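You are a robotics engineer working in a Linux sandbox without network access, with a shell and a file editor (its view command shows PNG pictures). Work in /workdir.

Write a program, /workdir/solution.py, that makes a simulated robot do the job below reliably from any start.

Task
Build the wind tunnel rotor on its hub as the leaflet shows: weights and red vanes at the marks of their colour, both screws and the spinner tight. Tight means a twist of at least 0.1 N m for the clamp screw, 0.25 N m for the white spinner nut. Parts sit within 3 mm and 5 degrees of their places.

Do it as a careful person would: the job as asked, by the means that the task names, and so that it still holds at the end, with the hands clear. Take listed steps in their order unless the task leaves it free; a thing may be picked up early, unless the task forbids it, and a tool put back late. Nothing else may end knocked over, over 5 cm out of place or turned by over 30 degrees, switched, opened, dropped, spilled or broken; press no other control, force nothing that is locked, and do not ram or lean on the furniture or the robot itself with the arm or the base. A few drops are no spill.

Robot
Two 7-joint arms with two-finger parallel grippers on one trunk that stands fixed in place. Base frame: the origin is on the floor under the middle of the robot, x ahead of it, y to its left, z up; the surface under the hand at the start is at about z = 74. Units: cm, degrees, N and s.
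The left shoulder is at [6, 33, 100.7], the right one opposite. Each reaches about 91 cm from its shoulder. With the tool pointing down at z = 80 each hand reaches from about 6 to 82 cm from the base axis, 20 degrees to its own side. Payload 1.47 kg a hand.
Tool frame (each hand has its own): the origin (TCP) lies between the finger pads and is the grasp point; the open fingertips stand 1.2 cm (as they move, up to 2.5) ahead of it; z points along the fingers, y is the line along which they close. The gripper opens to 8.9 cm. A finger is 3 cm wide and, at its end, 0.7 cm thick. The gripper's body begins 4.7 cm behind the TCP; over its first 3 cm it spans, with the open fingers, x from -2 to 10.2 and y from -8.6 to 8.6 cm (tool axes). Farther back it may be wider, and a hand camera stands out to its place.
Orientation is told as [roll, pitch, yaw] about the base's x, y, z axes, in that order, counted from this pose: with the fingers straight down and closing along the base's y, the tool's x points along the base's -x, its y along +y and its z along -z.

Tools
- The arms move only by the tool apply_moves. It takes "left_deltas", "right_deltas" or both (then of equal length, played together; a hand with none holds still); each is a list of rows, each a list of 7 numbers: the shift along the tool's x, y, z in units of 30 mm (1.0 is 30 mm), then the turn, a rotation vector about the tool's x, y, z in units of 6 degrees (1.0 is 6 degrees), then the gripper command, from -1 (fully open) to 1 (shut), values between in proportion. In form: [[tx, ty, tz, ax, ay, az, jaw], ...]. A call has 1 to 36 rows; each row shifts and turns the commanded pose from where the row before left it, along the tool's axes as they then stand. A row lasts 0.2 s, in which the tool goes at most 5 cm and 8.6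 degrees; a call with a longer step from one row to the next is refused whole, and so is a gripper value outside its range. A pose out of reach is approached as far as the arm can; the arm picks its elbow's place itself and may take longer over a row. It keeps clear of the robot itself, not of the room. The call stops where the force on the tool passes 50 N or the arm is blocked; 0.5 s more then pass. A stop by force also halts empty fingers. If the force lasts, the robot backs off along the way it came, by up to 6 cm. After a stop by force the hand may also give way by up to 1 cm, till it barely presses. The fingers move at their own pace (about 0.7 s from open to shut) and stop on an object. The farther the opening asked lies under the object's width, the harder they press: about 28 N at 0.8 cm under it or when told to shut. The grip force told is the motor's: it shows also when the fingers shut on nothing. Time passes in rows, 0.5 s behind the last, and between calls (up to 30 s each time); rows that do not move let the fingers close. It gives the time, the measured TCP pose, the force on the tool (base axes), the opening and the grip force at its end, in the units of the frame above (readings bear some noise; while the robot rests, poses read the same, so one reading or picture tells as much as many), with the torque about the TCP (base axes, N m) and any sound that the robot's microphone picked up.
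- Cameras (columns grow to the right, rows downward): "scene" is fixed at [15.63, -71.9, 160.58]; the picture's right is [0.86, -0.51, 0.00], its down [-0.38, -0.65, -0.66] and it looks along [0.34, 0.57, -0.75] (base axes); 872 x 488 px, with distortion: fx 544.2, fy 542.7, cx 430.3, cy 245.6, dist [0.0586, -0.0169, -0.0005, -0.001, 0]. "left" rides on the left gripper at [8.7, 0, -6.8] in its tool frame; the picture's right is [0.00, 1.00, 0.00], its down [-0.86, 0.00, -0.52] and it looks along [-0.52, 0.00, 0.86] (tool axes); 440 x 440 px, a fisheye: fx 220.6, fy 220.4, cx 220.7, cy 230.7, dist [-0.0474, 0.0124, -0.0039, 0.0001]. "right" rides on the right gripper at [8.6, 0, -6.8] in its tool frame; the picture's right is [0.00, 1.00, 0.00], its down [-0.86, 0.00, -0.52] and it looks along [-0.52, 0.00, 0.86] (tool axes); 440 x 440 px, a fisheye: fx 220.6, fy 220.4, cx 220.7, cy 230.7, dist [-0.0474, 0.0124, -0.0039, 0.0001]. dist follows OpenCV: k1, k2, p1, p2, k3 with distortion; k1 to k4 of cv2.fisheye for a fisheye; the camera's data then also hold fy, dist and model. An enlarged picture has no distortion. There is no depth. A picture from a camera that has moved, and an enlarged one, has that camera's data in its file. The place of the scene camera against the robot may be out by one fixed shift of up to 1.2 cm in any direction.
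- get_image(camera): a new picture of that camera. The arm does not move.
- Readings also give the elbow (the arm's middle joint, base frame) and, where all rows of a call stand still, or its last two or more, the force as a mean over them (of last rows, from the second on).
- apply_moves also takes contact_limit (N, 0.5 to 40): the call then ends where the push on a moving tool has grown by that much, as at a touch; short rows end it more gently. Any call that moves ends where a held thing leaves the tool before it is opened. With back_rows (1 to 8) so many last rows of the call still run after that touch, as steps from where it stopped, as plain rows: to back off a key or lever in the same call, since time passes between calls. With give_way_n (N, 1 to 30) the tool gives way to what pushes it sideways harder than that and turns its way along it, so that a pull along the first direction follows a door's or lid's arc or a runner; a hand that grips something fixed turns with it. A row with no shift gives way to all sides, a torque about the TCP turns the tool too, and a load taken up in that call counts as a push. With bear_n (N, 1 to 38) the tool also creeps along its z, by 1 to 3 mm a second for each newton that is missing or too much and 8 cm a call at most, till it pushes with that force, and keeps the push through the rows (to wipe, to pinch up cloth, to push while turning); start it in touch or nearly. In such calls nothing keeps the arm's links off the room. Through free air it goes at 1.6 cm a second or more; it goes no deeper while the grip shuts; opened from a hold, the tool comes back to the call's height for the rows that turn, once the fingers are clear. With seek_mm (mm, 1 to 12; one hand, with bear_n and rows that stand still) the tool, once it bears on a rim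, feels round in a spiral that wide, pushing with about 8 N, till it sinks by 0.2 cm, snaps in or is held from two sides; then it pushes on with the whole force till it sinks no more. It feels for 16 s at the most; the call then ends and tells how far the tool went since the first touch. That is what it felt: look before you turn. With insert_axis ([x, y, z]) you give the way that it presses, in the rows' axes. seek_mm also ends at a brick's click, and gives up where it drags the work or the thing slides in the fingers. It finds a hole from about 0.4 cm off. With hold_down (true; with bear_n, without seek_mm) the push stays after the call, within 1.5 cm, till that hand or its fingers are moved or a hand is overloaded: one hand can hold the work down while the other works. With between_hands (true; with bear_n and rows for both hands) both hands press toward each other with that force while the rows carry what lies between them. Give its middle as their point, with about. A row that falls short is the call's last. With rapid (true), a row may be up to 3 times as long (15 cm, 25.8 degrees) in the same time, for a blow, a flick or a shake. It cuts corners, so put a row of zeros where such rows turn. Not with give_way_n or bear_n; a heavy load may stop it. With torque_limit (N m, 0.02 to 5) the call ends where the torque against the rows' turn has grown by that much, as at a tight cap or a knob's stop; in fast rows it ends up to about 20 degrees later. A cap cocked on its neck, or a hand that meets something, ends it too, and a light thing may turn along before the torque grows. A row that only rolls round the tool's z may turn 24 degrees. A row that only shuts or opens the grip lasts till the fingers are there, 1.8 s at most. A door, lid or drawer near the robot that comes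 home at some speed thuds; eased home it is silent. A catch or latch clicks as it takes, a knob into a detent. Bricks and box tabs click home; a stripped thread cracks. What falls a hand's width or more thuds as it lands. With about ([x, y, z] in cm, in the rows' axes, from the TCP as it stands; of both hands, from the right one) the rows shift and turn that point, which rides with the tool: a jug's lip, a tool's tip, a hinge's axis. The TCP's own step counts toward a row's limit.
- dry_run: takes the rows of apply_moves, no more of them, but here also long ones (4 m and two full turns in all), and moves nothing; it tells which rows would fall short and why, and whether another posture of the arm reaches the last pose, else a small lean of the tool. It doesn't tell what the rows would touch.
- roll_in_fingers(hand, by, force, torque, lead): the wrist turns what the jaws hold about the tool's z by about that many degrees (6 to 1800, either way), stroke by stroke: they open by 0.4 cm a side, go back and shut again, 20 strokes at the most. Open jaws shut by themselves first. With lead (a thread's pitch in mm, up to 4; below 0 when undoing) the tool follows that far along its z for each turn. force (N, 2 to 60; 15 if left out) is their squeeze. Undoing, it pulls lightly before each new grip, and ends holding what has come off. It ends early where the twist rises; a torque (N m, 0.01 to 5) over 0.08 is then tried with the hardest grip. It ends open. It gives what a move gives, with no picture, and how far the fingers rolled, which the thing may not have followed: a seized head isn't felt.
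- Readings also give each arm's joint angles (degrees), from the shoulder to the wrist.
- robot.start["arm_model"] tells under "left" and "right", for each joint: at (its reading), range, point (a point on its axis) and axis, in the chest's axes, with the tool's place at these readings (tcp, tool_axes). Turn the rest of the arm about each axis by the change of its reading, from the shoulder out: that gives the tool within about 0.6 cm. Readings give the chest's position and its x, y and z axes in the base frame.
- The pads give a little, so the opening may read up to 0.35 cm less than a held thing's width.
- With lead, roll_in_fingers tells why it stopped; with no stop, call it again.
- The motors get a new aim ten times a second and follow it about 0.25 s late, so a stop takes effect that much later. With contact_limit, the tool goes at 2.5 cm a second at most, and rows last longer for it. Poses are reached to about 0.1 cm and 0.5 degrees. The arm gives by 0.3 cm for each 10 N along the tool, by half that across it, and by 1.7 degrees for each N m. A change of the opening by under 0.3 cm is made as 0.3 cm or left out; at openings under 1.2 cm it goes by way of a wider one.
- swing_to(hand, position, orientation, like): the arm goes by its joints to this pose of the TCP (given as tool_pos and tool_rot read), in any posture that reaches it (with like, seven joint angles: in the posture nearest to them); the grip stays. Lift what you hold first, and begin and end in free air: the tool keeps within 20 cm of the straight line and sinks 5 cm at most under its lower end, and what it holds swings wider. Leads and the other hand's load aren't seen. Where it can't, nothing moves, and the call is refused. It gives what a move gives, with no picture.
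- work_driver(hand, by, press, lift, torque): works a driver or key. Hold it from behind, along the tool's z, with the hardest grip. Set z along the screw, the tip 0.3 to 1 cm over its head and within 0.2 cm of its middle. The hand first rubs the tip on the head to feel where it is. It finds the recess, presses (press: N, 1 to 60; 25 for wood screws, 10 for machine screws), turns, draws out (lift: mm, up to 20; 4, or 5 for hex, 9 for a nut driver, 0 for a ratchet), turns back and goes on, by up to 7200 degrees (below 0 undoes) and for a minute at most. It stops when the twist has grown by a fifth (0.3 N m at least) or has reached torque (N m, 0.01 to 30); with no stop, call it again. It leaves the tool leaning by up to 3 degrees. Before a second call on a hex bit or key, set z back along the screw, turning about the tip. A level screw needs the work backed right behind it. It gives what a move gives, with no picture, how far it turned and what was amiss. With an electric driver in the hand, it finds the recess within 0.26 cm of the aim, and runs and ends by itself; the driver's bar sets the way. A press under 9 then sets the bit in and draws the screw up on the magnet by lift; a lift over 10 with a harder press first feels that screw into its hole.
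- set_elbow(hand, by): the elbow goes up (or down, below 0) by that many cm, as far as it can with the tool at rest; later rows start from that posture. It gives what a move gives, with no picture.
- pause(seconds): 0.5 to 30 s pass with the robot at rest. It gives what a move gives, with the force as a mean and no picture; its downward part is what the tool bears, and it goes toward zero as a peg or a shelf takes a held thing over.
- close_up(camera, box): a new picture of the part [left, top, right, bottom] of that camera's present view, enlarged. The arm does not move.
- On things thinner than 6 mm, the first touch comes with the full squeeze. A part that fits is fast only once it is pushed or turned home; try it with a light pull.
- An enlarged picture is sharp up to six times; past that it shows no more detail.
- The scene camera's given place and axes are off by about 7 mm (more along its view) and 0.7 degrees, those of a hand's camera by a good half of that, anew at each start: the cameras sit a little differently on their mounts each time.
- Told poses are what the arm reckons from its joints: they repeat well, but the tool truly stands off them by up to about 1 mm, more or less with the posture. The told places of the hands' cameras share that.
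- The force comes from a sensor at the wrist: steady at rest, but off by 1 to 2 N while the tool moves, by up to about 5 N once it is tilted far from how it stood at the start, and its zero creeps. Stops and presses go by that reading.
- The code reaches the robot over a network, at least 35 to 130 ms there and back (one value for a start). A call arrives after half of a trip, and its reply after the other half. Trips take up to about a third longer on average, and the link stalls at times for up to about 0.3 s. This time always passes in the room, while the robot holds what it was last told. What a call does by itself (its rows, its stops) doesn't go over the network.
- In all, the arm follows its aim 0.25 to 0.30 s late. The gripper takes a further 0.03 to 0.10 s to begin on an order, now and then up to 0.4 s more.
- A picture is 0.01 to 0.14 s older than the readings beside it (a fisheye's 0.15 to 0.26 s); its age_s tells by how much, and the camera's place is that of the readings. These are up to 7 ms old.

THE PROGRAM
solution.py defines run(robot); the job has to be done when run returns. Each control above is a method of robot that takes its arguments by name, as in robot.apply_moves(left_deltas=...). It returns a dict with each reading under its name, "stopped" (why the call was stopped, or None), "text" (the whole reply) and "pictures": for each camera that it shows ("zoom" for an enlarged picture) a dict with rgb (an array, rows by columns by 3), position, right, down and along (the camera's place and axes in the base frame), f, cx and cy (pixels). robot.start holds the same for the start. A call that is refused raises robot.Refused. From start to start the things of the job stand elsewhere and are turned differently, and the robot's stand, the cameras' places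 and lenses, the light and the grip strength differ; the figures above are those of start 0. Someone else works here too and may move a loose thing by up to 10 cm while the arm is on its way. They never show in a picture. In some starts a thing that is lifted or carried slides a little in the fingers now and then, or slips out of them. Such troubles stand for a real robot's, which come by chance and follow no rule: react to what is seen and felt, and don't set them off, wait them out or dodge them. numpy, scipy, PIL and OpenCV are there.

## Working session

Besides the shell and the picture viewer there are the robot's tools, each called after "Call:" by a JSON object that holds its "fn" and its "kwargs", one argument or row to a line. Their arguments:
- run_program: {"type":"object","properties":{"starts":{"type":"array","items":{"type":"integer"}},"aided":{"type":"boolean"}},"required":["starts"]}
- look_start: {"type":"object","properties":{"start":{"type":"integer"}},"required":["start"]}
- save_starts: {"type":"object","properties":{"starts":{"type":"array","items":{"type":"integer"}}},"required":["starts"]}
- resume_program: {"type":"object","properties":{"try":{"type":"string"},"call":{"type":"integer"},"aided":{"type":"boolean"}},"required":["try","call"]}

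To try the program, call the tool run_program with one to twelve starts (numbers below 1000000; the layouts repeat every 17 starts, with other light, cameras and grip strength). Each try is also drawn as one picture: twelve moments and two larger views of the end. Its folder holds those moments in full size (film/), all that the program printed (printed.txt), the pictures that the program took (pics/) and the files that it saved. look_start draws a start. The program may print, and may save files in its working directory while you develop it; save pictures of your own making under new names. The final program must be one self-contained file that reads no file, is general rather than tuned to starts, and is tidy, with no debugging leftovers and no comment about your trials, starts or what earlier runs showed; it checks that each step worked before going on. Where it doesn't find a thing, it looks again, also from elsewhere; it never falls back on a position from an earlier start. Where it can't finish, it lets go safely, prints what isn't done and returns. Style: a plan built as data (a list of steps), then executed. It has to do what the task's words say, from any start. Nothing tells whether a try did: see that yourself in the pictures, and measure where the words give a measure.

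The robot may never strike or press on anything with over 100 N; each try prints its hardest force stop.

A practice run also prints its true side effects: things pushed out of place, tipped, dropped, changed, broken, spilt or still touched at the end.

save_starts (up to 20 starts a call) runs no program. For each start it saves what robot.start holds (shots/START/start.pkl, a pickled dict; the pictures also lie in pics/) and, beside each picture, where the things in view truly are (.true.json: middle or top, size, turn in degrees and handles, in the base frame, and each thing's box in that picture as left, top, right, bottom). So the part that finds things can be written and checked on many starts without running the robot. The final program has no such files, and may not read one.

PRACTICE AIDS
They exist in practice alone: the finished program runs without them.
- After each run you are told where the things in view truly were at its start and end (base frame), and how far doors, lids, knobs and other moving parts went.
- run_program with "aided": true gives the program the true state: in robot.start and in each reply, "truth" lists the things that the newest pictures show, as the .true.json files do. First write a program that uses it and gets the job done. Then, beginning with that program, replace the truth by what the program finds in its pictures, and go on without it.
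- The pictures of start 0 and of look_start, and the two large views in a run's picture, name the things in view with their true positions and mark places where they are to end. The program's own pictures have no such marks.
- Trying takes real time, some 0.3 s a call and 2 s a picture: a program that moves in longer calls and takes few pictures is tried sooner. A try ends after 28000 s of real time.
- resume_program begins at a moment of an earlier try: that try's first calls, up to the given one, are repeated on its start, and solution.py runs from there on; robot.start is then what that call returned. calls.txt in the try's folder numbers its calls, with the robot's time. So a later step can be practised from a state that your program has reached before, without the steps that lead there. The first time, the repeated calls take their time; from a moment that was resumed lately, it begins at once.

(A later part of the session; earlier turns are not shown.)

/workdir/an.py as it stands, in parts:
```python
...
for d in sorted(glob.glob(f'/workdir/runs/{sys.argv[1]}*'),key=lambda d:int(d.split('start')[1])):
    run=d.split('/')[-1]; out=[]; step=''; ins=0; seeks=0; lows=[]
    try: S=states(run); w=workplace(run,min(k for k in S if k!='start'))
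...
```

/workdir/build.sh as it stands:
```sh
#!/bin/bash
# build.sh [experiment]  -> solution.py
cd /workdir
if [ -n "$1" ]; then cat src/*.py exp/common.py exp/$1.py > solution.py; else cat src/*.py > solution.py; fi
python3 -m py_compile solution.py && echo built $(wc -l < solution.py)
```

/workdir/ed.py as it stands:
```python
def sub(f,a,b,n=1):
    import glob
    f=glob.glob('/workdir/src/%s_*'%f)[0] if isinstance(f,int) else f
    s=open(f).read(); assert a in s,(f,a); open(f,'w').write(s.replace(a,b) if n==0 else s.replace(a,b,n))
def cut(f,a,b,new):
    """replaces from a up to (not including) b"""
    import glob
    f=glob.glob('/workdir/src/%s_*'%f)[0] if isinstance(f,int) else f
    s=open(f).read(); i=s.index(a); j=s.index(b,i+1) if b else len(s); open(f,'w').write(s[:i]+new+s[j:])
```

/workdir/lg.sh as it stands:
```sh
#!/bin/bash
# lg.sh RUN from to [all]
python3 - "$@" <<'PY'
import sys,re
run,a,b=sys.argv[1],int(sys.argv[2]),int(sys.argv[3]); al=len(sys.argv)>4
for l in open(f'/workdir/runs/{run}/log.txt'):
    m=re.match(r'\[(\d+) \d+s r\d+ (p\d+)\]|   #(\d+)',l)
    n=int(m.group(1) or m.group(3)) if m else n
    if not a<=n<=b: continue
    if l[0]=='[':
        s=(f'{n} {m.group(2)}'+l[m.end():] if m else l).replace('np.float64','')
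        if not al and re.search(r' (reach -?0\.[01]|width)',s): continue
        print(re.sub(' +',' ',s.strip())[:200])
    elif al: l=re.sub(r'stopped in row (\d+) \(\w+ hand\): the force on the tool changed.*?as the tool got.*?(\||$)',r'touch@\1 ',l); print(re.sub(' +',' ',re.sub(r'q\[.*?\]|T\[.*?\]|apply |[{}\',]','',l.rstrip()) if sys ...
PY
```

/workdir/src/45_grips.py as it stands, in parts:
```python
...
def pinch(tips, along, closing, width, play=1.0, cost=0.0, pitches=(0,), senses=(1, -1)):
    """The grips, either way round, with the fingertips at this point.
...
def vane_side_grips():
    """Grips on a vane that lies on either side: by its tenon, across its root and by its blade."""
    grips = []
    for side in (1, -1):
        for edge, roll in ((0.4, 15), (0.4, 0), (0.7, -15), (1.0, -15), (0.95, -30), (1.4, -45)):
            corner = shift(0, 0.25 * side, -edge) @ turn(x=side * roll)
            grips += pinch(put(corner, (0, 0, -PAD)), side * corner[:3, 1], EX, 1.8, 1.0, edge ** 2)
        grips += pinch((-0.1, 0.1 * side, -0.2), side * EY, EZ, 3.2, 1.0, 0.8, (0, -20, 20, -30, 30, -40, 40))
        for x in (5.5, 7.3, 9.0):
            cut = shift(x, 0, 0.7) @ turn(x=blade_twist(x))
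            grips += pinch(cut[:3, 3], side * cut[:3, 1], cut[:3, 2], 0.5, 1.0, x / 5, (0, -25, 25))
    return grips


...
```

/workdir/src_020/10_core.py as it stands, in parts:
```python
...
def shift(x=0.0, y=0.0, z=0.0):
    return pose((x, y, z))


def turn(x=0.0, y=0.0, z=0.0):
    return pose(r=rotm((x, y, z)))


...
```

View /workdir/shots/13/pics/000_scene.png

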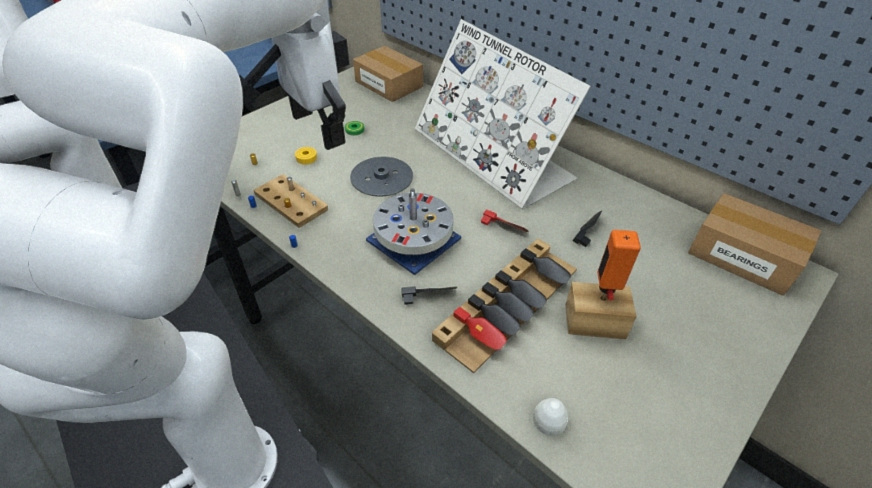

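```bash
cd /workdir && cat > e1.py <<'EOF'
from ed import *
cut(45,"        grips += pinch((-0.1, 0.1 * side, -0.2)","        for x in (5.5",'''        for roll in (0, -15):
            root = shift(-0.1, 0.15 * side, -0.2) @ turn(x=side * roll)
            grips += pinch(root[:3, 3], side * root[:3, 1], root[:3, 2], 3.2, 1.2, 0.8 - roll / 8, (0, -20, 20, -35, 35))
''')
EOF
python3 e1.py && (python3 t11.py 13 0 1 2 3 4 5 6 > o1.txt & python3 t11.py 7 8 9 10 11 12 14 15 16 > o2.txt; wait; cat o1.txt o2.txt)
```

```text
13 8s bluw: L2 R2 braw: L3 L3 dowp: R2 none redv: R>4t41w0.5[39,2,82] R5 blav: R>5t3w1.8[45,2,84] R4 R4 R4 R4 R>>8t23w3.2[43,1,96] clad: L3 scrs: R3 R3 drid: R0 yelr: L2 grer: L3 spis: R3
0 8s bluw: L2 R2 braw: L2 L4 dowp: R2 L2 redv: R>3t3w1.8[42,4,84] R>3t3w1.8[42,4,84] blav: R>9t42w0.5[33,4,85] R4 R4 R4 R4 R4 clad: L2 scrs: R3 R3 drid: R0 yelr: L2 grer: L3 spis: R3
1 12s bluw: L2 R3 braw: R3 R3 dowp: R2 R2 redv: R>6t3w1.8[45,2,84] R5 blav: FAIL[ 49. -27.  75.] R>4t3w1.8[45,2,84] R>>4t16w1.8[43,2,90] R4 R4 R4 clad: L2 scrs: R3 R3 drid: R>>7t50w4.2[58,9,80] yelr: L7t20 grer: FAIL[59. -4. 75.] spis: R3
2 11s bluw: L2 R7t20 braw: R4 L3 dowp: L2 L2 redv: L4 R5 blav: L>3t3w1.8[41,2,84] R>3t3w1.8[40,6,84] R3 R4 R4 R4 clad: L2 scrs: L>5w0.6[43,-14,83] L3 drid: R>4t90w4.2[37,-5,79] yelr: L2 grer: L3 spis: R3
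3 7s bluw: L2 R2 braw: L2 R3 dowp: R2 R2 redv: L>3t3w1.8[45,-2,84] R5 blav: R>3t3w1.8[45,2,84] R4 R4 R4 R4 R10t36 clad: L2 scrs: FAIL[38. -8. 74.] R3 drid: R0 yelr: L2 grer: L3 spis: R3
4 10s bluw: R3 R2 braw: L3 L3 dowp: R2 L2 redv: R4 R6 blav: R>3t3w1.8[44,5,89] L>3t3w1.8[44,1,84] R>4t3w1.8[39,3,89] R4 R4 R4 clad: L3 scrs: L3 L3 drid: R0 yelr: L2 grer: L3 spis: R3
5 8s bluw: R3 R2 braw: R3 R3 dowp: R7t20 L2 redv: R>5t3w1.8[45,2,84] R5 blav: R4 R4 R4 R4 R3t18 R3t18 clad: L8t20 scrs: L>5w0.6[44,-1,83] R3 drid: R1 yelr: L7t20 grer: L7t20 spis: R3
6 10s bluw: L2 R2 braw: L2 R2 dowp: R2 L2 redv: R4 R5 blav: R>3t3w1.8[45,0,84] L>3t3w1.8[45,-4,84] R4 R4 R4 R>7t36w0.5[38,12,82] clad: L2 scrs: L>5w0.6[44,0,83] L8t20 drid: R0 yelr: L2 grer: L7t20 spis: R3
7 10s bluw: L2 R2 braw: R3 R2 dowp: R2 L2 redv: L>3t3w1.8[35,-1,84] R5 blav: R>3t3w1.8[37,3,84] R4 R4 R4 R3t18 R>5t41w0.5[34,12,87] clad: L2 scrs: FAIL[39.  6. 74.] R3 drid: R1 yelr: L2 grer: R13t40 spis: R3
8 8s bluw: R3 R2 braw: R3 R2 dowp: R2 R2 redv: R>>3t3w1.8[44,1,85] R>6t3w1.8[43,2,84] blav: R4 R4 R4 R4 R4 R>>5t3w1.8[45,9,90] clad: L12t40 scrs: FAIL[ 45. -10.  74.] R3 drid: R0 yelr: FAIL[ 59. -16.  75.] grer: R7t20 spis: R3
9 8s bluw: L2 R2 braw: L2 R3 dowp: R2 R2 redv: R4 R5 blav: R3t18 L>3t3w1.8[40,-2,84] R4 R4 R4 R4 clad: R2 scrs: R3 R3 drid: R0 yelr: L2 grer: L3 spis: R3
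10 9s bluw: R3 R>3w1.4[36,0,83] braw: L2 L3 dowp: R2 L2 redv: R4 R6 blav: R>3t3w1.8[37,2,84] R4 R4 R4 R5 R>5t3w1.8[40,2,89] clad: R2 scrs: R3 L3 drid: R0 yelr: L2 grer: L3 spis: FAIL[ 37. -10.  77.]
11 10s bluw: L2 R2 braw: R3 R2 dowp: R2 L2 redv: R>3t3w1.8[37,7,84] L4 blav: R>3t3w1.8[45,9,89] R4 R4 L4 R4 L4 clad: L2 scrs: R3 R3 drid: R1 yelr: L2 grer: L8t20 spis: L3
12 8s bluw: R3 R2 braw: R3 R7t20 dowp: R2 R2 redv: R4 R6 blav: R>>3t3w1.8[40,-4,85] R4 R4 R4 R4 R>>3t3w1.8[58,6,85] clad: R2 scrs: R3 R3 drid: R1 yelr: R8t20 grer: L8t20 spis: none
14 9s bluw: L2 R3 braw: L2 R2 dowp: R2 R2 redv: R4 L9t20 blav: L>4t3w1.8[42,-2,84] R>>3t15w3.2[41,0,88] R4 R4 R4 R>6t3w1.8[42,2,89] clad: L2 scrs: FAIL[46. -2. 74.] R3 drid: R1 yelr: R2 grer: FAIL[ 61. -10.  75.] spis: R3
15 8s bluw: L2 R2 braw: L2 R3 dowp: R2 L2 redv: R4 R5 blav: R>3t3w1.8[45,2,84] R>4t3w1.8[45,2,84] R>>4t16w1.8[44,1,90] R4 R4 R4 clad: L2 scrs: L3 L3 drid: R1 yelr: L2 grer: L3 spis: R3
16 9s bluw: L2 R2 braw: R3 R2 dowp: R2 L2 redv: R4 L4 blav: L>>5t16w1.8[37,-1,85] L>3t3w1.8[38,-2,84] R>3t3w1.8[37,2,89] R4 R4 R3t18 clad: L2 scrs: FAIL[31.  8. 74.] R3 drid: R1 yelr: L2 grer: L4 spis: R3
```

```bash
cd /workdir && ./build.sh full && rm -rf src_021 && cp -r src src_021
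```

```text
built 2147
```

Call:
{"fn": "run_program", "kwargs": {
  "starts": [0,1,2,3,5,6,7,8,10,12,13,14]
}}

```text
start 0: the program ran to its end; ended at 1875 s after 657 calls; force stops 0; side effects: none; picture: runs/021_start0/film.png
truly, at the start (base frame, cm): brass balance weight middle [32.3, 41.5, 75.4], turned -33.0 degrees; brass balance weight middle [36.3, 12.9, 76.0], turned -51.0 degrees; blue balance weight middle [37.5, 31.7, 75.4], turned 97.0 degrees; blue balance weight middle [38.9, 9.6, 76.0], turned -51.0 degrees; steel dowel pin middle [49.7, 24.7, 76.2], turned -67.0 degrees; steel dowel pin middle [36.9, 18.8, 76.8], turned -51.0 degrees; black rotor vane middle [58.2, -33.3, 76.6], turned -76.0 degrees; black rotor vane middle [70.4, -30.3, 76.6], turned -76.0 degrees; red gauge vane middle [43.5, -16.6, 75.1], turned 77.0 degrees; black rotor vane middle [62.2, -32.3, 76.6], turned -76.0 degrees; black rotor vane middle [74.5, -29.3, 76.6], turned -76.0 degrees; black rotor vane middle [54.1, -34.3, 76.6], turned -76.0 degrees; red gauge vane middle [67.1, -3.5, 75.1], turned 136.0 degrees; black rotor vane middle [45.5, -27.4, 75.1], turned 14.0 degrees; rotor clamp disc middle [61.4, 15.4, 75.0], turned 8.0 degrees; yellow power ring middle [47.4, 31.1, 74.9], turned 30.0 degrees
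truly, at the end (base frame, cm): brass balance weight middle [57.6, -8.1, 80.4], turned -157.0 degrees; brass balance weight middle [52.6, -9.4, 80.4], turned -38.0 degrees; blue balance weight middle [51.3, -4.3, 80.4], turned 69.0 degrees; blue balance weight middle [56.3, -3.2, 80.4], turned -39.0 degrees; steel dowel pin middle [58.0, -5.4, 81.2], turned 12.0 degrees; steel dowel pin middle [51.0, -7.1, 81.2], turned -83.0 degrees; black rotor vane middle [47.9, 2.7, 80.5], turned 127.0 degrees; black rotor vane middle [61.0, -15.1, 80.5], turned -54.0 degrees; red gauge vane middle [45.5, -12.8, 80.6], turned -144.0 degrees; black rotor vane middle [52.8, -17.2, 80.5], turned -98.0 degrees; black rotor vane middle [65.4, -7.8, 80.6], turned -8.0 degrees; black rotor vane middle [43.5, -4.6, 80.5], turned 172.0 degrees; red gauge vane middle [63.3, 0.4, 80.6], turned 36.0 degrees; black rotor vane middle [56.0, 4.8, 80.5], turned 82.0 degrees; rotor clamp disc middle [54.5, -6.3, 83.0], turned 104.0 degrees; yellow power ring middle [54.4, -6.3, 85.0], turned -126.0 degrees
left []
real 2539 cpu 102

start 1: the program ran to its end; ended at 1436 s after 675 calls; force stops 0; side effects: none; picture: runs/021_start1/film.png
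truly, at the start (base frame, cm): brass balance weight middle [33.4, 19.1, 76.0], turned -76.0 degrees; brass balance weight middle [30.1, 8.5, 75.4], turned 18.0 degrees; blue balance weight middle [34.4, 15.0, 76.0], turned -76.0 degrees; blue balance weight middle [38.8, -0.3, 75.4], turned -139.0 degrees; steel dowel pin middle [37.4, 20.1, 76.8], turned -76.0 degrees; steel dowel pin middle [38.5, 16.0, 76.8], turned -76.0 degrees; black rotor vane middle [53.8, -33.7, 75.1], turned -172.0 degrees; black rotor vane middle [70.9, -40.3, 76.6], turned -77.0 degrees; red gauge vane middle [50.4, -45.1, 76.6], turned -77.0 degrees; black rotor vane middle [62.7, -42.2, 76.6], turned -77.0 degrees; black rotor vane middle [77.4, -12.5, 75.1], turned 79.0 degrees; black rotor vane middle [54.5, -44.1, 76.6], turned -77.0 degrees; red gauge vane middle [68.4, -24.8, 75.1], turned 54.0 degrees; black rotor vane middle [48.8, -26.7, 75.2], turned 27.0 degrees; rotor clamp disc middle [56.1, 18.3, 75.0], turned 110.0 degrees; yellow power ring middle [42.9, 36.3, 74.9], turned 131.0 degrees
truly, at the end (base frame, cm): brass balance weight middle [59.4, -17.5, 80.4], turned 95.0 degrees; brass balance weight middle [54.5, -18.6, 80.4], turned 42.0 degrees; blue balance weight middle [53.3, -13.7, 80.4], turned 95.0 degrees; blue balance weight middle [58.3, -12.5, 80.4], turned -108.0 degrees; steel dowel pin middle [52.8, -16.3, 81.7], turned -99.0 degrees; steel dowel pin middle [59.9, -14.7, 81.2], turned -100.0 degrees; black rotor vane middle [53.8, -33.7, 75.1], turned -172.0 degrees; black rotor vane middle [70.9, -40.3, 76.6], turned -77.0 degrees; red gauge vane middle [50.4, -45.1, 76.6], turned -77.0 degrees; black rotor vane middle [62.7, -42.2, 76.6],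 turned -77.0 degrees; black rotor vane middle [77.4, -12.5, 75.1], turned 79.0 degrees; black rotor vane middle [54.5, -44.1, 76.6], turned -77.0 degrees; red gauge vane middle [68.4, -24.8, 75.1], turned 54.0 degrees; black rotor vane middle [48.8, -26.7, 75.2], turned 27.0 degrees; rotor clamp disc middle [56.1, 18.3, 75.0], turned 110.0 degrees; yellow power ring middle [42.9, 36.3, 74.9], turned 131.0 degrees
fit dowel pin 2: the top of the dowel pin is 0.3 cm off its height
fit dowel pin 2: the dowel pin slipped out of the left hand
fit dowel pin 2: no dowel pin is to be seen
fit dowel pin 2: the fingers closed to 0.0 cm, which is not the dowel pin's width
fit dowel pin 2: no dowel pin is to be seen
stop
real 1936 cpu 169

start 2: the simulator could not run this start; take another

start 3: the simulator could not run this start; take another

start 5: the simulator could not run this start; take another

start 6: the simulator could not run this start; take another

start 7: the simulator could not run this start; take another

start 8: the program ran to its end; ended at 1330 s after 558 calls; force stops 0; side effects: rig screw1 is still touched; picture: runs/021_start8/film.png
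truly, at the start (base frame, cm): brass balance weight middle [44.1, 11.2, 75.4], turned -48.0 degrees; brass balance weight middle [55.9, -2.2, 76.0], turned -76.0 degrees; blue balance weight middle [38.5, -4.0, 75.4], turned 50.0 degrees; blue balance weight middle [40.9, -24.4, 75.4], turned 118.0 degrees; steel dowel pin middle [58.0, 6.9, 76.8], turned -76.0 degrees; steel dowel pin middle [59.0, 2.9, 76.8], turned -76.0 degrees; black rotor vane middle [43.9, -55.1, 76.6], turned -107.0 degrees; black rotor vane middle [56.0, -58.7, 76.6], turned -107.0 degrees; red gauge vane middle [35.2, -37.9, 75.1], turned 122.0 degrees; black rotor vane middle [47.9, -56.3, 76.6], turned -107.0 degrees; black rotor vane middle [60.4, -62.0, 76.3], turned 78.0 degrees; black rotor vane middle [39.9, -53.9, 76.6], turned -107.0 degrees; red gauge vane middle [53.2, -41.8, 75.1], turned 140.0 degrees; black rotor vane middle [31.8, -51.5, 76.6], turned -107.0 degrees; rotor clamp disc middle [82.4, 19.4, 75.0], turned -152.0 degrees; yellow power ring middle [59.4, -15.7, 74.9], turned 85.0 degrees
truly, at the end (base frame, cm): brass balance weight middle [49.5, -29.1, 80.4], turned 141.0 degrees; brass balance weight middle [54.4, -30.2, 80.4], turned 160.0 degrees; blue balance weight middle [50.6, -24.0, 80.4], turned 22.0 degrees; blue balance weight middle [55.6, -25.2, 80.4], turned -8.0 degrees; steel dowel pin middle [49.0, -26.3, 81.2], turned 145.0 degrees; steel dowel pin middle [56.1, -27.9, 81.2], turned -109.0 degrees; black rotor vane middle [43.9, -55.1, 76.6], turned -107.0 degrees; black rotor vane middle [56.0, -58.7, 76.6], turned -107.0 degrees; red gauge vane middle [41.6, -29.0, 80.6], turned -170.0 degrees; black rotor vane middle [58.9, -18.0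, 80.6], turned 56.0 degrees; black rotor vane middle [60.4, -62.0, 76.3], turned 78.0 degrees; black rotor vane middle [39.9, -53.9, 76.6], turned -107.0 degrees; red gauge vane middle [63.5, -25.3, 80.6], turned 10.0 degrees; black rotor vane middle [31.8, -51.5, 76.6], turned -107.0 degrees; rotor clamp disc middle [82.4, 19.4, 75.0], turned -152.0 degrees; yellow power ring middle [45.1, 0.1, 74.9], turned -76.0 degrees
fit black vane 2: the fingers closed to 0.0 cm, which is not the screw's width
fit black vane 2: the fingers closed to 0.0 cm, which is not the screw's width
fit black vane 2: the fingers closed to 0.0 cm, which is not the screw's width
fit black vane 2: the fingers closed to 0.0 cm, which is not the screw's width
fit black vane 2: the fingers closed to 0.0 cm, which is not the screw's width
stop
real 1871 cpu 115

start 10: the program ran to its end; ended at 1763 s after 695 calls; force stops 0; side effects: none; picture: runs/021_start10/film.png
truly, at the start (base frame, cm): brass balance weight middle [39.7, 32.4, 75.4], turned -137.0 degrees; brass balance weight middle [37.9, 12.2, 76.0], turned -97.0 degrees; blue balance weight middle [33.6, 21.7, 74.7], turned -108.0 degrees; blue balance weight middle [33.7, 12.1, 75.4], turned -80.0 degrees; steel dowel pin middle [42.1, 39.0, 76.2], turned -151.0 degrees; steel dowel pin middle [42.6, 15.9, 76.8], turned -97.0 degrees; black rotor vane middle [45.6, -38.6, 76.6], turned -95.0 degrees; black rotor vane middle [64.7, -48.0, 75.1], turned -128.0 degrees; red gauge vane middle [37.2, -37.9, 76.6], turned -95.0 degrees; black rotor vane middle [49.8, -39.0, 76.6], turned -95.0 degrees; black rotor vane middle [58.7, -30.1, 75.1], turned 167.0 degrees; black rotor vane middle [41.4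, -38.2, 76.6], turned -95.0 degrees; red gauge vane middle [54.0, -39.4, 76.6], turned -95.0 degrees; black rotor vane middle [33.1, -37.5, 76.6], turned -95.0 degrees; rotor clamp disc middle [61.4, 12.5, 75.0], turned 35.0 degrees; yellow power ring middle [46.5, 27.7, 74.9], turned 1.0 degrees
truly, at the end (base frame, cm): brass balance weight middle [52.4, -14.9, 80.4], turned -42.0 degrees; brass balance weight middle [47.3, -14.4, 80.4], turned -103.0 degrees; blue balance weight middle [47.8, -9.3, 80.4], turned -174.0 degrees; blue balance weight middle [52.9, -9.8, 80.4], turned 116.0 degrees; steel dowel pin middle [46.5, -11.8, 81.2], turned 152.0 degrees; steel dowel pin middle [53.7, -12.4, 81.2], turned -133.0 degrees; black rotor vane middle [46.7, -1.5, 80.6], turned 107.0 degrees; black rotor vane middle [59.9, -17.2, 80.6], turned -27.0 degrees; red gauge vane middle [39.5, -15.4, 80.5], turned -163.0 degrees; black rotor vane middle [44.9, -22.0, 80.5], turned -118.0 degrees; black rotor vane middle [55.2, -2.2, 80.6], turned 62.0 degrees; black rotor vane middle [40.3, -7.0, 80.6], turned 152.0 degrees; red gauge vane middle [60.7, -8.8, 80.5], turned 17.0 degrees; black rotor vane middle [53.4, -22.7, 80.5], turned -73.0 degrees; rotor clamp disc middle [50.1, -12.1, 83.0], turned -94.0 degrees; yellow power ring middle [50.1, -12.1, 85.0], turned -43.0 degrees
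fit yellow ring 1: the yellow ring slipped out of the left hand
fit green ring 1: the green ring slipped out of the left hand
start the spinner on its thread: the fingers met something on their way to the spinner
start the spinner on its thread: the fingers met something on their way to the spinner
start the spinner on its thread: the fingers met something on their way to the spinner
stop
real 2414 cpu 103

start 12: the program ran to its end; ended at 2153 s after 789 calls; force stops 0; side effects: none; picture: runs/021_start12/film.png
truly, at the start (base frame, cm): brass balance weight middle [59.5, 21.7, 75.4], turned 122.0 degrees; brass balance weight middle [46.4, -8.3, 75.4], turned 15.0 degrees; blue balance weight middle [40.7, 11.9, 75.4], turned -152.0 degrees; blue balance weight middle [40.4, -0.8, 75.4], turned -53.0 degrees; steel dowel pin middle [58.8, 1.1, 76.2], turned -43.0 degrees; steel dowel pin middle [52.0, 9.3, 76.8], turned 172.0 degrees; black rotor vane middle [42.6, -55.8, 76.6], turned -93.0 degrees; black rotor vane middle [55.2, -56.5, 76.6], turned -93.0 degrees; red gauge vane middle [34.2, -55.4, 76.6], turned -93.0 degrees; black rotor vane middle [35.1, -37.0, 75.1], turned 142.0 degrees; black rotor vane middle [65.3, -63.0, 75.1], turned -108.0 degrees; black rotor vane middle [38.4, -55.6, 76.6], turned -93.0 degrees; red gauge vane middle [51.0, -56.3, 76.6], turned -93.0 degrees; black rotor vane middle [30.0, -55.1, 76.6], turned -93.0 degrees; rotor clamp disc middle [69.4, -12.3, 75.0], turned 1.0 degrees; yellow power ring middle [39.6, -16.5, 74.9], turned -175.0 degrees
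truly, at the end (base frame, cm): brass balance weight middle [54.0, -30.9, 80.4], turned 148.0 degrees; brass balance weight middle [49.0, -29.8, 80.4], turned 113.0 degrees; blue balance weight middle [50.1, -24.8, 80.4], turned 66.0 degrees; blue balance weight middle [55.1, -25.9, 80.4], turned 152.0 degrees; steel dowel pin middle [55.6, -28.6, 81.2], turned 179.0 degrees; steel dowel pin middle [48.5, -27.1, 81.2], turned 132.0 degrees; black rotor vane middle [50.0, -16.9, 80.5], turned 101.0 degrees; black rotor vane middle [45.8, -37.0, 80.5], turned -124.0 degrees; red gauge vane middle [41.1, -29.9, 80.5], turned -169.0 degrees; black rotor vane middle [58.3, -18.7, 80.5], turned 56.0 degrees; black rotor vane middle [61.2, -34.1, 80.5], turned -34.0 degrees; black rotor vane middle [42.9, -21.6, 80.5], turned 146.0 degrees; red gauge vane middle [62.9, -25.8, 80.6], turned 11.0 degrees; black rotor vane middle [54.1, -38.7, 80.5], turned -79.0 degrees; rotor clamp disc middle [52.0, -27.9, 83.0], turned 78.0 degrees; yellow power ring middle [52.1, -27.9, 85.0], turned 61.0 degrees
fit black vane 1: the clamp disc is not where it was
fit black vane 5: the black vane slipped out of the right hand
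fit black vane 6: the black vane slipped out of the right hand
fit clamp disc 1: the clamp disc slipped out of the right hand
left []
real 2773 cpu 151

start 13: the simulator could not run this start; take another

start 14: the simulator could not run this start; take another
```

```bash
cd /workdir; ls runs | grep 021; ls runs/021_start2 runs/021_start13 2>&1 | head; free -g; df -h /workdir | tail -1; du -sh runs/021_start0; sed -i 's/^    run=d.split/    if not __import__("os").path.exists(d+"\/log.txt"): continue\n    run=d.split/' an.py; python3 an.py 021
```

```text
021_start0
021_start1
021_start10
021_start12
021_start13
021_start14
021_start2
021_start3
021_start5
021_start6
021_start7
021_start8
runs/021_start13:
pics
printed.txt
solution.py

runs/021_start2:
pics
printed.txt
solution.py
               total        used        free      shared  buff/cache   available
Mem:               3           0           3           0           0           3
Swap:              0           0           0
/dev/vda        252G  2.6G   79G   4% /
51M	runs/021_start0
== 021_start0 last: tighten the spinner | seeks 9 links (13.1, 'driver', '456') elbow (106, '154')
  580/p125 load2 [ 0.02 -0.18 0.06] 0.24 0.60 1
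  593/p127 load2 [ 0.3 -0.15 0.19] 1.69 0.86 0
== 021_start1 last: fit dowel pin 2 | seeks 3 links (30.0, 'leaflet', '1') elbow (110, '181')
  260/p58 pressed 0.33
  261/p58 TROUBLE fit dowel pin 2 the top of the dowel pin is 0.3 cm off its height
  268/p60 TROUBLE fit dowel pin 2 the dowel pin slipped out of the left hand
  357/p88 TROUBLE fit dowel pin 2 no dowel pin is to be seen
  445/p115 sight dowel pin [-0.23 -0.09] 0.22 0.38
  447/p116 sight dowel pin [0. 0.] 0.00 0.00
  449/p117 sight dowel pin [-0.09 -0.04] 0.24 0.40
  451/p118 sight dowel pin [0. 0.] 0.00 0.00
  452/p118 TROUBLE fit dowel pin 2 the fingers closed to 0.0 cm, which is not the dowel pin's width
  462/p121 examined dowel pin [38.23 15.92 76.8 ] [0.25 0.18 0. ] 0.00 0.25
  480/p127 examined dowel pin [38.52 16.07 76.8 ] [0. 0.04 0. ] 0.00 0.24
  574/p156 examined dowel pin [37.41 20.17 76.8 ] [0.07 0.02 0. ] 0.00 0.26
  592/p162 examined dowel pin [37.45 20.16 76.8 ] [0.02 0.03 0. ] 0.00 0.25
== 021_start8 last: fit black vane 2 | seeks 5 links (14.8, 'driver', '460') elbow (111, '439')
  324/p84 insert dowel pin 1.14 [-0.5 -1.5 -0.4] [0.1 0.1]
  491/p115 TROUBLE fit black vane 2 the fingers closed to 0.0 cm, which is not the screw's width
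  509/p120 TROUBLE fit black vane 2 the fingers closed to 0.0 cm, which is not the screw's width
  525/p125 TROUBLE fit black vane 2 the fingers closed to 0.0 cm, which is not the screw's width
  541/p130 TROUBLE fit black vane 2 the fingers closed to 0.0 cm, which is not the screw's width
== 021_start10 last: start the spinner on its thread | seeks 6 links (6.0, 'driver', '451') elbow (105, '388')
  572/p122 load2 [-0.13 -0.23 -0.02] 1.28 0.63 1
  597/p126 TROUBLE fit yellow ring 1 the yellow ring slipped out of the left hand
  630/p134 TROUBLE fit green ring 1 the green ring slipped out of the left hand
  668/p144 TROUBLE start the spinner on its thread the fingers met something on their way to the spinner
  681/p148 TROUBLE start the spinner on its thread the fingers met something on their way to the spinner
== 021_start12 last: tighten the spinner | seeks 6 links (9.9, 'driver', '551') elbow (108, '188')
  #49  left hand out of reach, approached as far as the arm can: row 8 (row 8: the arm is stretched; short by 0.8 cm
  #56  left hand out of reach, approached as far as the arm can: row 5 (row 5: the arm is stretched; short by 0.4 cm
  271/p62 load2 [-0.02 -0.04 0.15] 3.55 0.65 1
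  294/p66 load2 [-0.04 -0.01 0.73] 1.95 0.79 1
  324/p74 sight clamp disc [0.15 0.31] 0.47 0.03
  326/p75 sight clamp disc [ 0.42 -0.52] 1.12 0.03
  326/p75 TROUBLE fit black vane 1 the clamp disc is not where it was
  399/p90 height black vane 0.12
  459/p100 TROUBLE fit black vane 5 the black vane slipped out of the right hand
  468/p103 examined black vane [ 32.5 -53.44 75.84]
  538/p121 TROUBLE fit black vane 6 the black vane slipped out of the right hand
  610/p136 TROUBLE fit clamp disc 1 the clamp disc slipped out of the right hand
  682/p154 sight driver [0.06 0.1 ] 1.12 0.42
  703/p159 load2 [-0.02 -0.18 0.47] 0.14 0.65 1
```

```bash
cd /workdir && for s in 2 3 5 6 7 13 14 0; do echo $s $(ls runs/021_start$s/pics | wc -l) $(wc -c < runs/021_start$s/printed.txt) $(ls runs/021_start$s); done; ./lg.sh 021_start1 215 270 a | cut -c1-220
```

```text
2 86 0 pics printed.txt solution.py
3 86 0 pics printed.txt solution.py
5 86 0 pics printed.txt solution.py
6 86 0 pics printed.txt solution.py
7 86 0 pics printed.txt solution.py
13 86 0 pics printed.txt solution.py
14 86 0 pics printed.txt solution.py
0 278 26 calls.txt film film.png log.txt pics printed.txt shots.pkl solution.py states.pkl
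 #215 r 3 p[38.51 15.97 80.22] r[0.0 0.2 -0.4] F[0.1 0.0 0.2] w1.2 g27.6 right joints allow a turn about the tools z of: [330.0 -90.0]
215 p54 width 1.20 1.20
 #216 r 7 contact_limit: 25 p[38.53 15.99 82.69] r[0.0 0.2 -0.4] F[0.5 -0.1 -0.3] w1.2 g27.7 right joints allow a turn about the tools z of: [330.0 -90.0]
 #217 r 25 p[59.84 -14.74 88.13] r[-0.4 -0.1 -24.4] F[0.3 0.0 -0.4] w1.2 g27.4 right joints allow a turn about the tools z of: [310.0 -70.0]
218 p55 load [-0.02 -0.01 -0.04] 0.00 0.98
 #219 r 2 p[59.85 -14.77 86.57] r[0.1 0.0 -24.4] F[0.3 -0.1 0.0] w1.2 g27.8 right joints allow a turn about the tools z of: [310.0 -70.0]
 #220 r 2 p[59.86 -14.77 86.59] r[0.1 0.0 -24.4] F[0.3 -0.1 0.0] w1.2 g27.2 right joints allow a turn about the tools z of: [310.0 -70.0]
 #221 r 11 contact_limit: 4.0 p[59.89 -14.81 85.89] r[0.1 0.0 -24.4] F[0.2 0.0 -0.1] w1.2 g27.5 touch@5 touch@5
221 p55 insert dowel pin 1.26 [ 0.2 0. -0.1] [ 0.03 -0.07]
 #222 r 8 give_way_n: 1.5 p[59.93 -14.75 85.71] r[-0.1 0.0 -24.4] F[-2.1 -1.9 11.5] w1.2 g28.0 right joints allow a turn about the tools z of: [310.0 -70.0]
 #223 r 6 give_way_n: 1.5 p[59.98 -14.72 85.53] r[-0.1 -0.1 -24.4] F[-2.7 -2.9 16.8] w1.2 g28.7 right joints allow a turn about the tools z of: [310.0 -70.0]
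 #224 r 3 give_way_n: 1.5 p[60.11 -14.79 85.33] r[0.0 -0.4 -24.5] F[-1.6 -3.7 19.7] w1.2 g27.9 right joints allow a turn about the tools z of: [310.0 -70.0]
 #225 r 1 contact_limit: 1 p[60.09 -14.82 85.32] r[-0.1 -0.4 -24.5] F[-0.2 -0.4 0.5] w1.2 g28.6 touch@1 touch@1
225 p55 pushed 0.70
 #226 r 3 p[60.08 -14.82 85.32] r[-0.1 -0.4 -24.5] F[0.3 0.1 0.2] w1.76 g0.1 right joints allow a turn about the tools z of: [310.0 -70.0]
 #227 r 6 p[60.11 -14.78 92.77] r[0.0 -0.4 -24.5] F[0.4 0.1 0.1] w1.76 g0.2 right joints allow a turn about the tools z of: [310.0 -70.0]
 #228 r 29 p[59.8 -14.79 88.48] r[0.1 0.0 170.5] F[0.2 0.0 0.3] w0.0 g23.0 right joints allow a turn about the tools z of: [150.0 -240.0]
 #229 r 13 contact_limit: 4.0 p[59.86 -14.79 86.69] r[0.1 0.0 170.5] F[0.1 0.2 0.7] w0.0 g22.0 touch@9 touch@9
229 p55 height dowel pin 0.76
 #230 r 8 give_way_n: 1.5 p[59.96 -14.7 86.68] r[0.7 -0.7 170.5] F[-1.4 -1.1 13.1] w0.0 g22.3 right joints allow a turn about the tools z of: [150.0 -240.0]
 #231 r 8 give_way_n: 1.5 p[59.92 -14.59 86.5] r[1.7 -2.1 170.5] F[-0.7 -0.1 21.6] w0.0 g21.9 right joints allow a turn about the tools z of: [150.0 -240.0]
 #232 r 8 give_way_n: 1.5 p[59.78 -14.61 85.86] r[2.1 -3.2 170.5] F[-0.2 0.1 25.2] w0.0 g21.8 right joints allow a turn about the tools z of: [150.0 -240.0]
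 #233 r 1 contact_limit: 1 p[59.75 -14.6 85.88] r[2.1 -3.2 170.6] F[-0.7 -0.1 2.0] w0.0 g22.7 touch@1 touch@1
 #234 r 4 contact_limit: 4.0 p[59.8 -14.6 85.88] r[2.1 -3.2 170.5] F[0.2 0.0 0.6] w0.0 g23.1 touch@3 touch@3
234 p55 pressed -0.05
 #235 r 6 p[60.32 -14.39 93.36] r[2.1 -3.1 170.6] F[0.2 -0.2 0.1] w0.0 g22.2 right joints allow a turn about the tools z of: [140.0 -230.0]
235 p55 STEP fit dowel pin 2
235 p55 route dowel pin [37.36 20.14 76.8 ] [('right', 1.2, (1.9))]
 #236 r 32 p[37.32 20.11 87.84] r[0.2 0.2 -0.6] F[0.1 0.0 0.0] w2.4 g0.1 right joints allow a turn about the tools z of: [290.0 -90.0]
237 p56 sight dowel pin [ 0.15 -0.07] 0.13 0.91
 #238 r 17 contact_limit: 4.0 p[37.51 20.07 80.27] r[0.2 0.2 -0.6] F[0.2 0.0 0.0] w2.4 g0.1 right joints allow a turn about the tools z of: [320.0 -90.0]
238 p56 reach -0.01 [ 0. -0. 0.01]
239 p57 sight dowel pin [ 0.04 -0.02] 0.21 0.90
 #240 r 3 p[37.52 20.07 80.31] r[0.2 0.2 -0.6] F[0.3 0.2 0.0] w1.2 g28.0 right joints allow a turn about the tools z of: [320.0 -90.0]
240 p57 width 1.20 1.20
 #241 r 7 contact_limit: 25 p[37.56 20.05 82.81] r[0.2 0.2 -0.6] F[0.1 -0.1 -0.3] w1.2 g28.0 right joints allow a turn about the tools z of: [320.0 -90.0]
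 #242 r 25 p[52.94 -16.36 88.36] r[-0.1 -0.1 -24.2] F[0.3 0.0 0.1] w1.2 g27.9 right joints allow a turn about the tools z of: [310.0 -80.0]
243 p58 load [ 0.01 -0.05 -0.02] 0.00 1.00
 #244 r 2 p[52.88 -16.36 86.76] r[-0.2 -0.1 -24.3] F[0.2 -0.3 -0.4] w1.2 g27.6 right joints allow a turn about the tools z of: [310.0 -80.0]
 #245 r 2 p[52.88 -16.36 86.78] r[-0.2 -0.1 -24.3] F[0.2 -0.2 -0.2] w1.2 g28.1 right joints allow a turn about the tools z of: [310.0 -80.0]
 #246 r 2 p[52.87 -16.37 86.67] r[0.3 0.0 -24.2] F[0.3 0.2 -0.2] w1.2 g27.5 right joints allow a turn about the tools z of: [310.0 -80.0]
 #247 r 11 contact_limit: 4.0 p[52.94 -16.44 85.97] r[0.4 0.0 -24.3] F[0.5 0.0 0.8] w1.2 g27.7 touch@5 touch@5
247 p58 insert dowel pin 1.27 [0.5 0. 0.8] [ 0.04 -0.08]
 #248 r 8 give_way_n: 1.5 p[52.97 -16.37 85.87] r[-0.3 0.2 -24.2] F[0.2 -1.2 14.4] w1.2 g28.5 right joints allow a turn about the tools z of: [310.0 -80.0]
 #249 r 5 give_way_n: 1.5 p[53.02 -16.33 85.69] r[-0.4 0.2 -24.2] F[-1.0 -2.4 19.6] w1.2 g28.0 right joints allow a turn about the tools z of: [310.0 -80.0]
 #250 r 1 contact_limit: 1 p[53.01 -16.36 85.68] r[-0.3 0.2 -24.2] F[0.4 -0.9 0.6] w1.2 g28.0 touch@1 touch@1
250 p58 pushed 0.99
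 #251 r 3 p[53.0 -16.36 85.68] r[-0.4 0.2 -24.2] F[0.2 0.0 0.3] w1.76 g0.0 right joints allow a turn about the tools z of: [310.0 -80.0]
 #252 r 5 p[53.05 -16.35 93.17] r[-0.3 0.2 -24.2] F[0.3 -0.3 0.1] w1.76 g0.1 right joints allow a turn about the tools z of: [300.0 -80.0]
 #253 r 28 p[52.85 -16.4 88.47] r[0.2 0.1 170.8] F[0.3 0.1 0.5] w0.0 g22.6 right joints allow a turn about the tools z of: [140.0 -240.0]
 #254 r 13 contact_limit: 4.0 p[52.87 -16.35 86.87] r[0.2 0.1 170.8] F[0.0 -0.2 0.7] w0.0 g22.7 touch@9 touch@9
254 p58 height dowel pin 0.94
 #255 r 8 give_way_n: 1.5 p[53.09 -16.34 86.86] r[0.1 0.2 170.7] F[-1.0 -1.3 14.0] w0.0 g22.1 right joints allow a turn about the tools z of: [140.0 -240.0]
 #256 r 8 give_way_n: 1.5 p[53.3 -16.25 86.8] r[1.1 0.0 170.5] F[-2.3 -0.7 28.4] w0.0 g22.1 right joints allow a turn about the tools z of: [140.0 -240.0]
 #257 r 8 give_way_n: 1.5 p[53.34 -16.18 86.75] r[2.8 -2.0 170.6] F[-0.4 1.1 40.3] w0.0 g22.3 right joints allow a turn about the tools z of: [140.0 -240.0]
 #258 r 3 give_way_n: 1.5 p[53.19 -16.17 86.57] r[3.5 -3.6 170.4] F[0.1 1.8 42.1] w0.0 g21.7 right joints allow a turn about the tools z of: [140.0 -240.0]
 #259 r 1 contact_limit: 1 p[53.18 -16.24 86.46] r[3.5 -3.6 170.3] F[0.0 -0.1 0.0] w0.0 g22.6 touch@1 touch@1
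 #260 r 6 contact_limit: 4.0 p[53.26 -16.19 86.26] r[3.5 -3.6 170.3] F[0.2 -0.2 0.6] w0.0 g22.7 touch@3 touch@3
260 p58 pressed 0.33
 #261 r 6 p[53.78 -15.81 93.78] r[3.5 -3.6 170.3] F[0.2 -0.1 -0.1] w0.0 g23.0 right joints allow a turn about the tools z of: [140.0 -240.0]
261 p58 TROUBLE fit dowel pin 2 the top of the dowel pin is 0.3 cm off its height
261 p58 STEP fit dowel pin 2
261 p58 route dowel pin [ 52.85 -16.38 81.51] [('left', 1.2, 2.0)]
 #262 r 21 p[33.01 -45.0 113.92] r[0.2 0.0 160.1] F[0.3 0.0 0.2] w0.0 g22.5 right joints allow a turn about the tools z of: [260.0 -260.0]
 #263 l 30 p[52.89 -16.34 92.59] r[-0.2 -0.2 5.6] F[-0.1 0.2 -0.1] w2.36 g0.0 left joints allow a turn about the tools z of: [60.0 -310.0]
264 p59 sight dowel pin [0.09 0.12] 0.10 1.00
 #265 l 17 contact_limit: 4.0 p[52.98 -16.28 85.0] r[-0.2 -0.2 5.6] F[-0.3 -0.1 0.2] w2.36 g0.1 left joints allow a turn about the tools z of: [60.0 -320.0]
265 p59 reach 0.00 [-0.03 -0.03 -0. ]
266 p60 sight dowel pin [ 0.04 -0.02] 0.20 1.00
 #267 l 3 p[53.01 -16.27 85.03] r[0.0 0.3 5.7] F[0.2 1.2 0.0] w1.2 g28.1 left joints allow a turn about the tools z of: [60.0 -320.0]
267 p60 width 1.20 1.20
 #268 l 7 contact_limit: 25 p[52.96 -16.3 87.54] r[0.0 0.0 5.7] F[-0.1 0.2 -0.2] w0.0 g22.6 stopped in row 7 (left hand): the held thing left the tool; the commanded pose is now the measured one left joints allow a turn 
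268 p60 TROUBLE fit dowel pin 2 the dowel pin slipped out of the left hand
 #269 l 5 p[52.96 -16.28 94.99] r[0.0 0.1 5.7] F[-0.4 0.1 -0.2] w0.0 g22.7 left joints allow a turn about the tools z of: [60.0 -310.0]
269 p60 STEP fit dowel pin 2
 #270 l 34 p[56.14 32.76 121.27] r[0.3 15.0 -127.9] F[-0.4 0.0 -0.1] w8.88 g0.0 left joints allow a turn about the tools z of: [230.0 -110.0]
```

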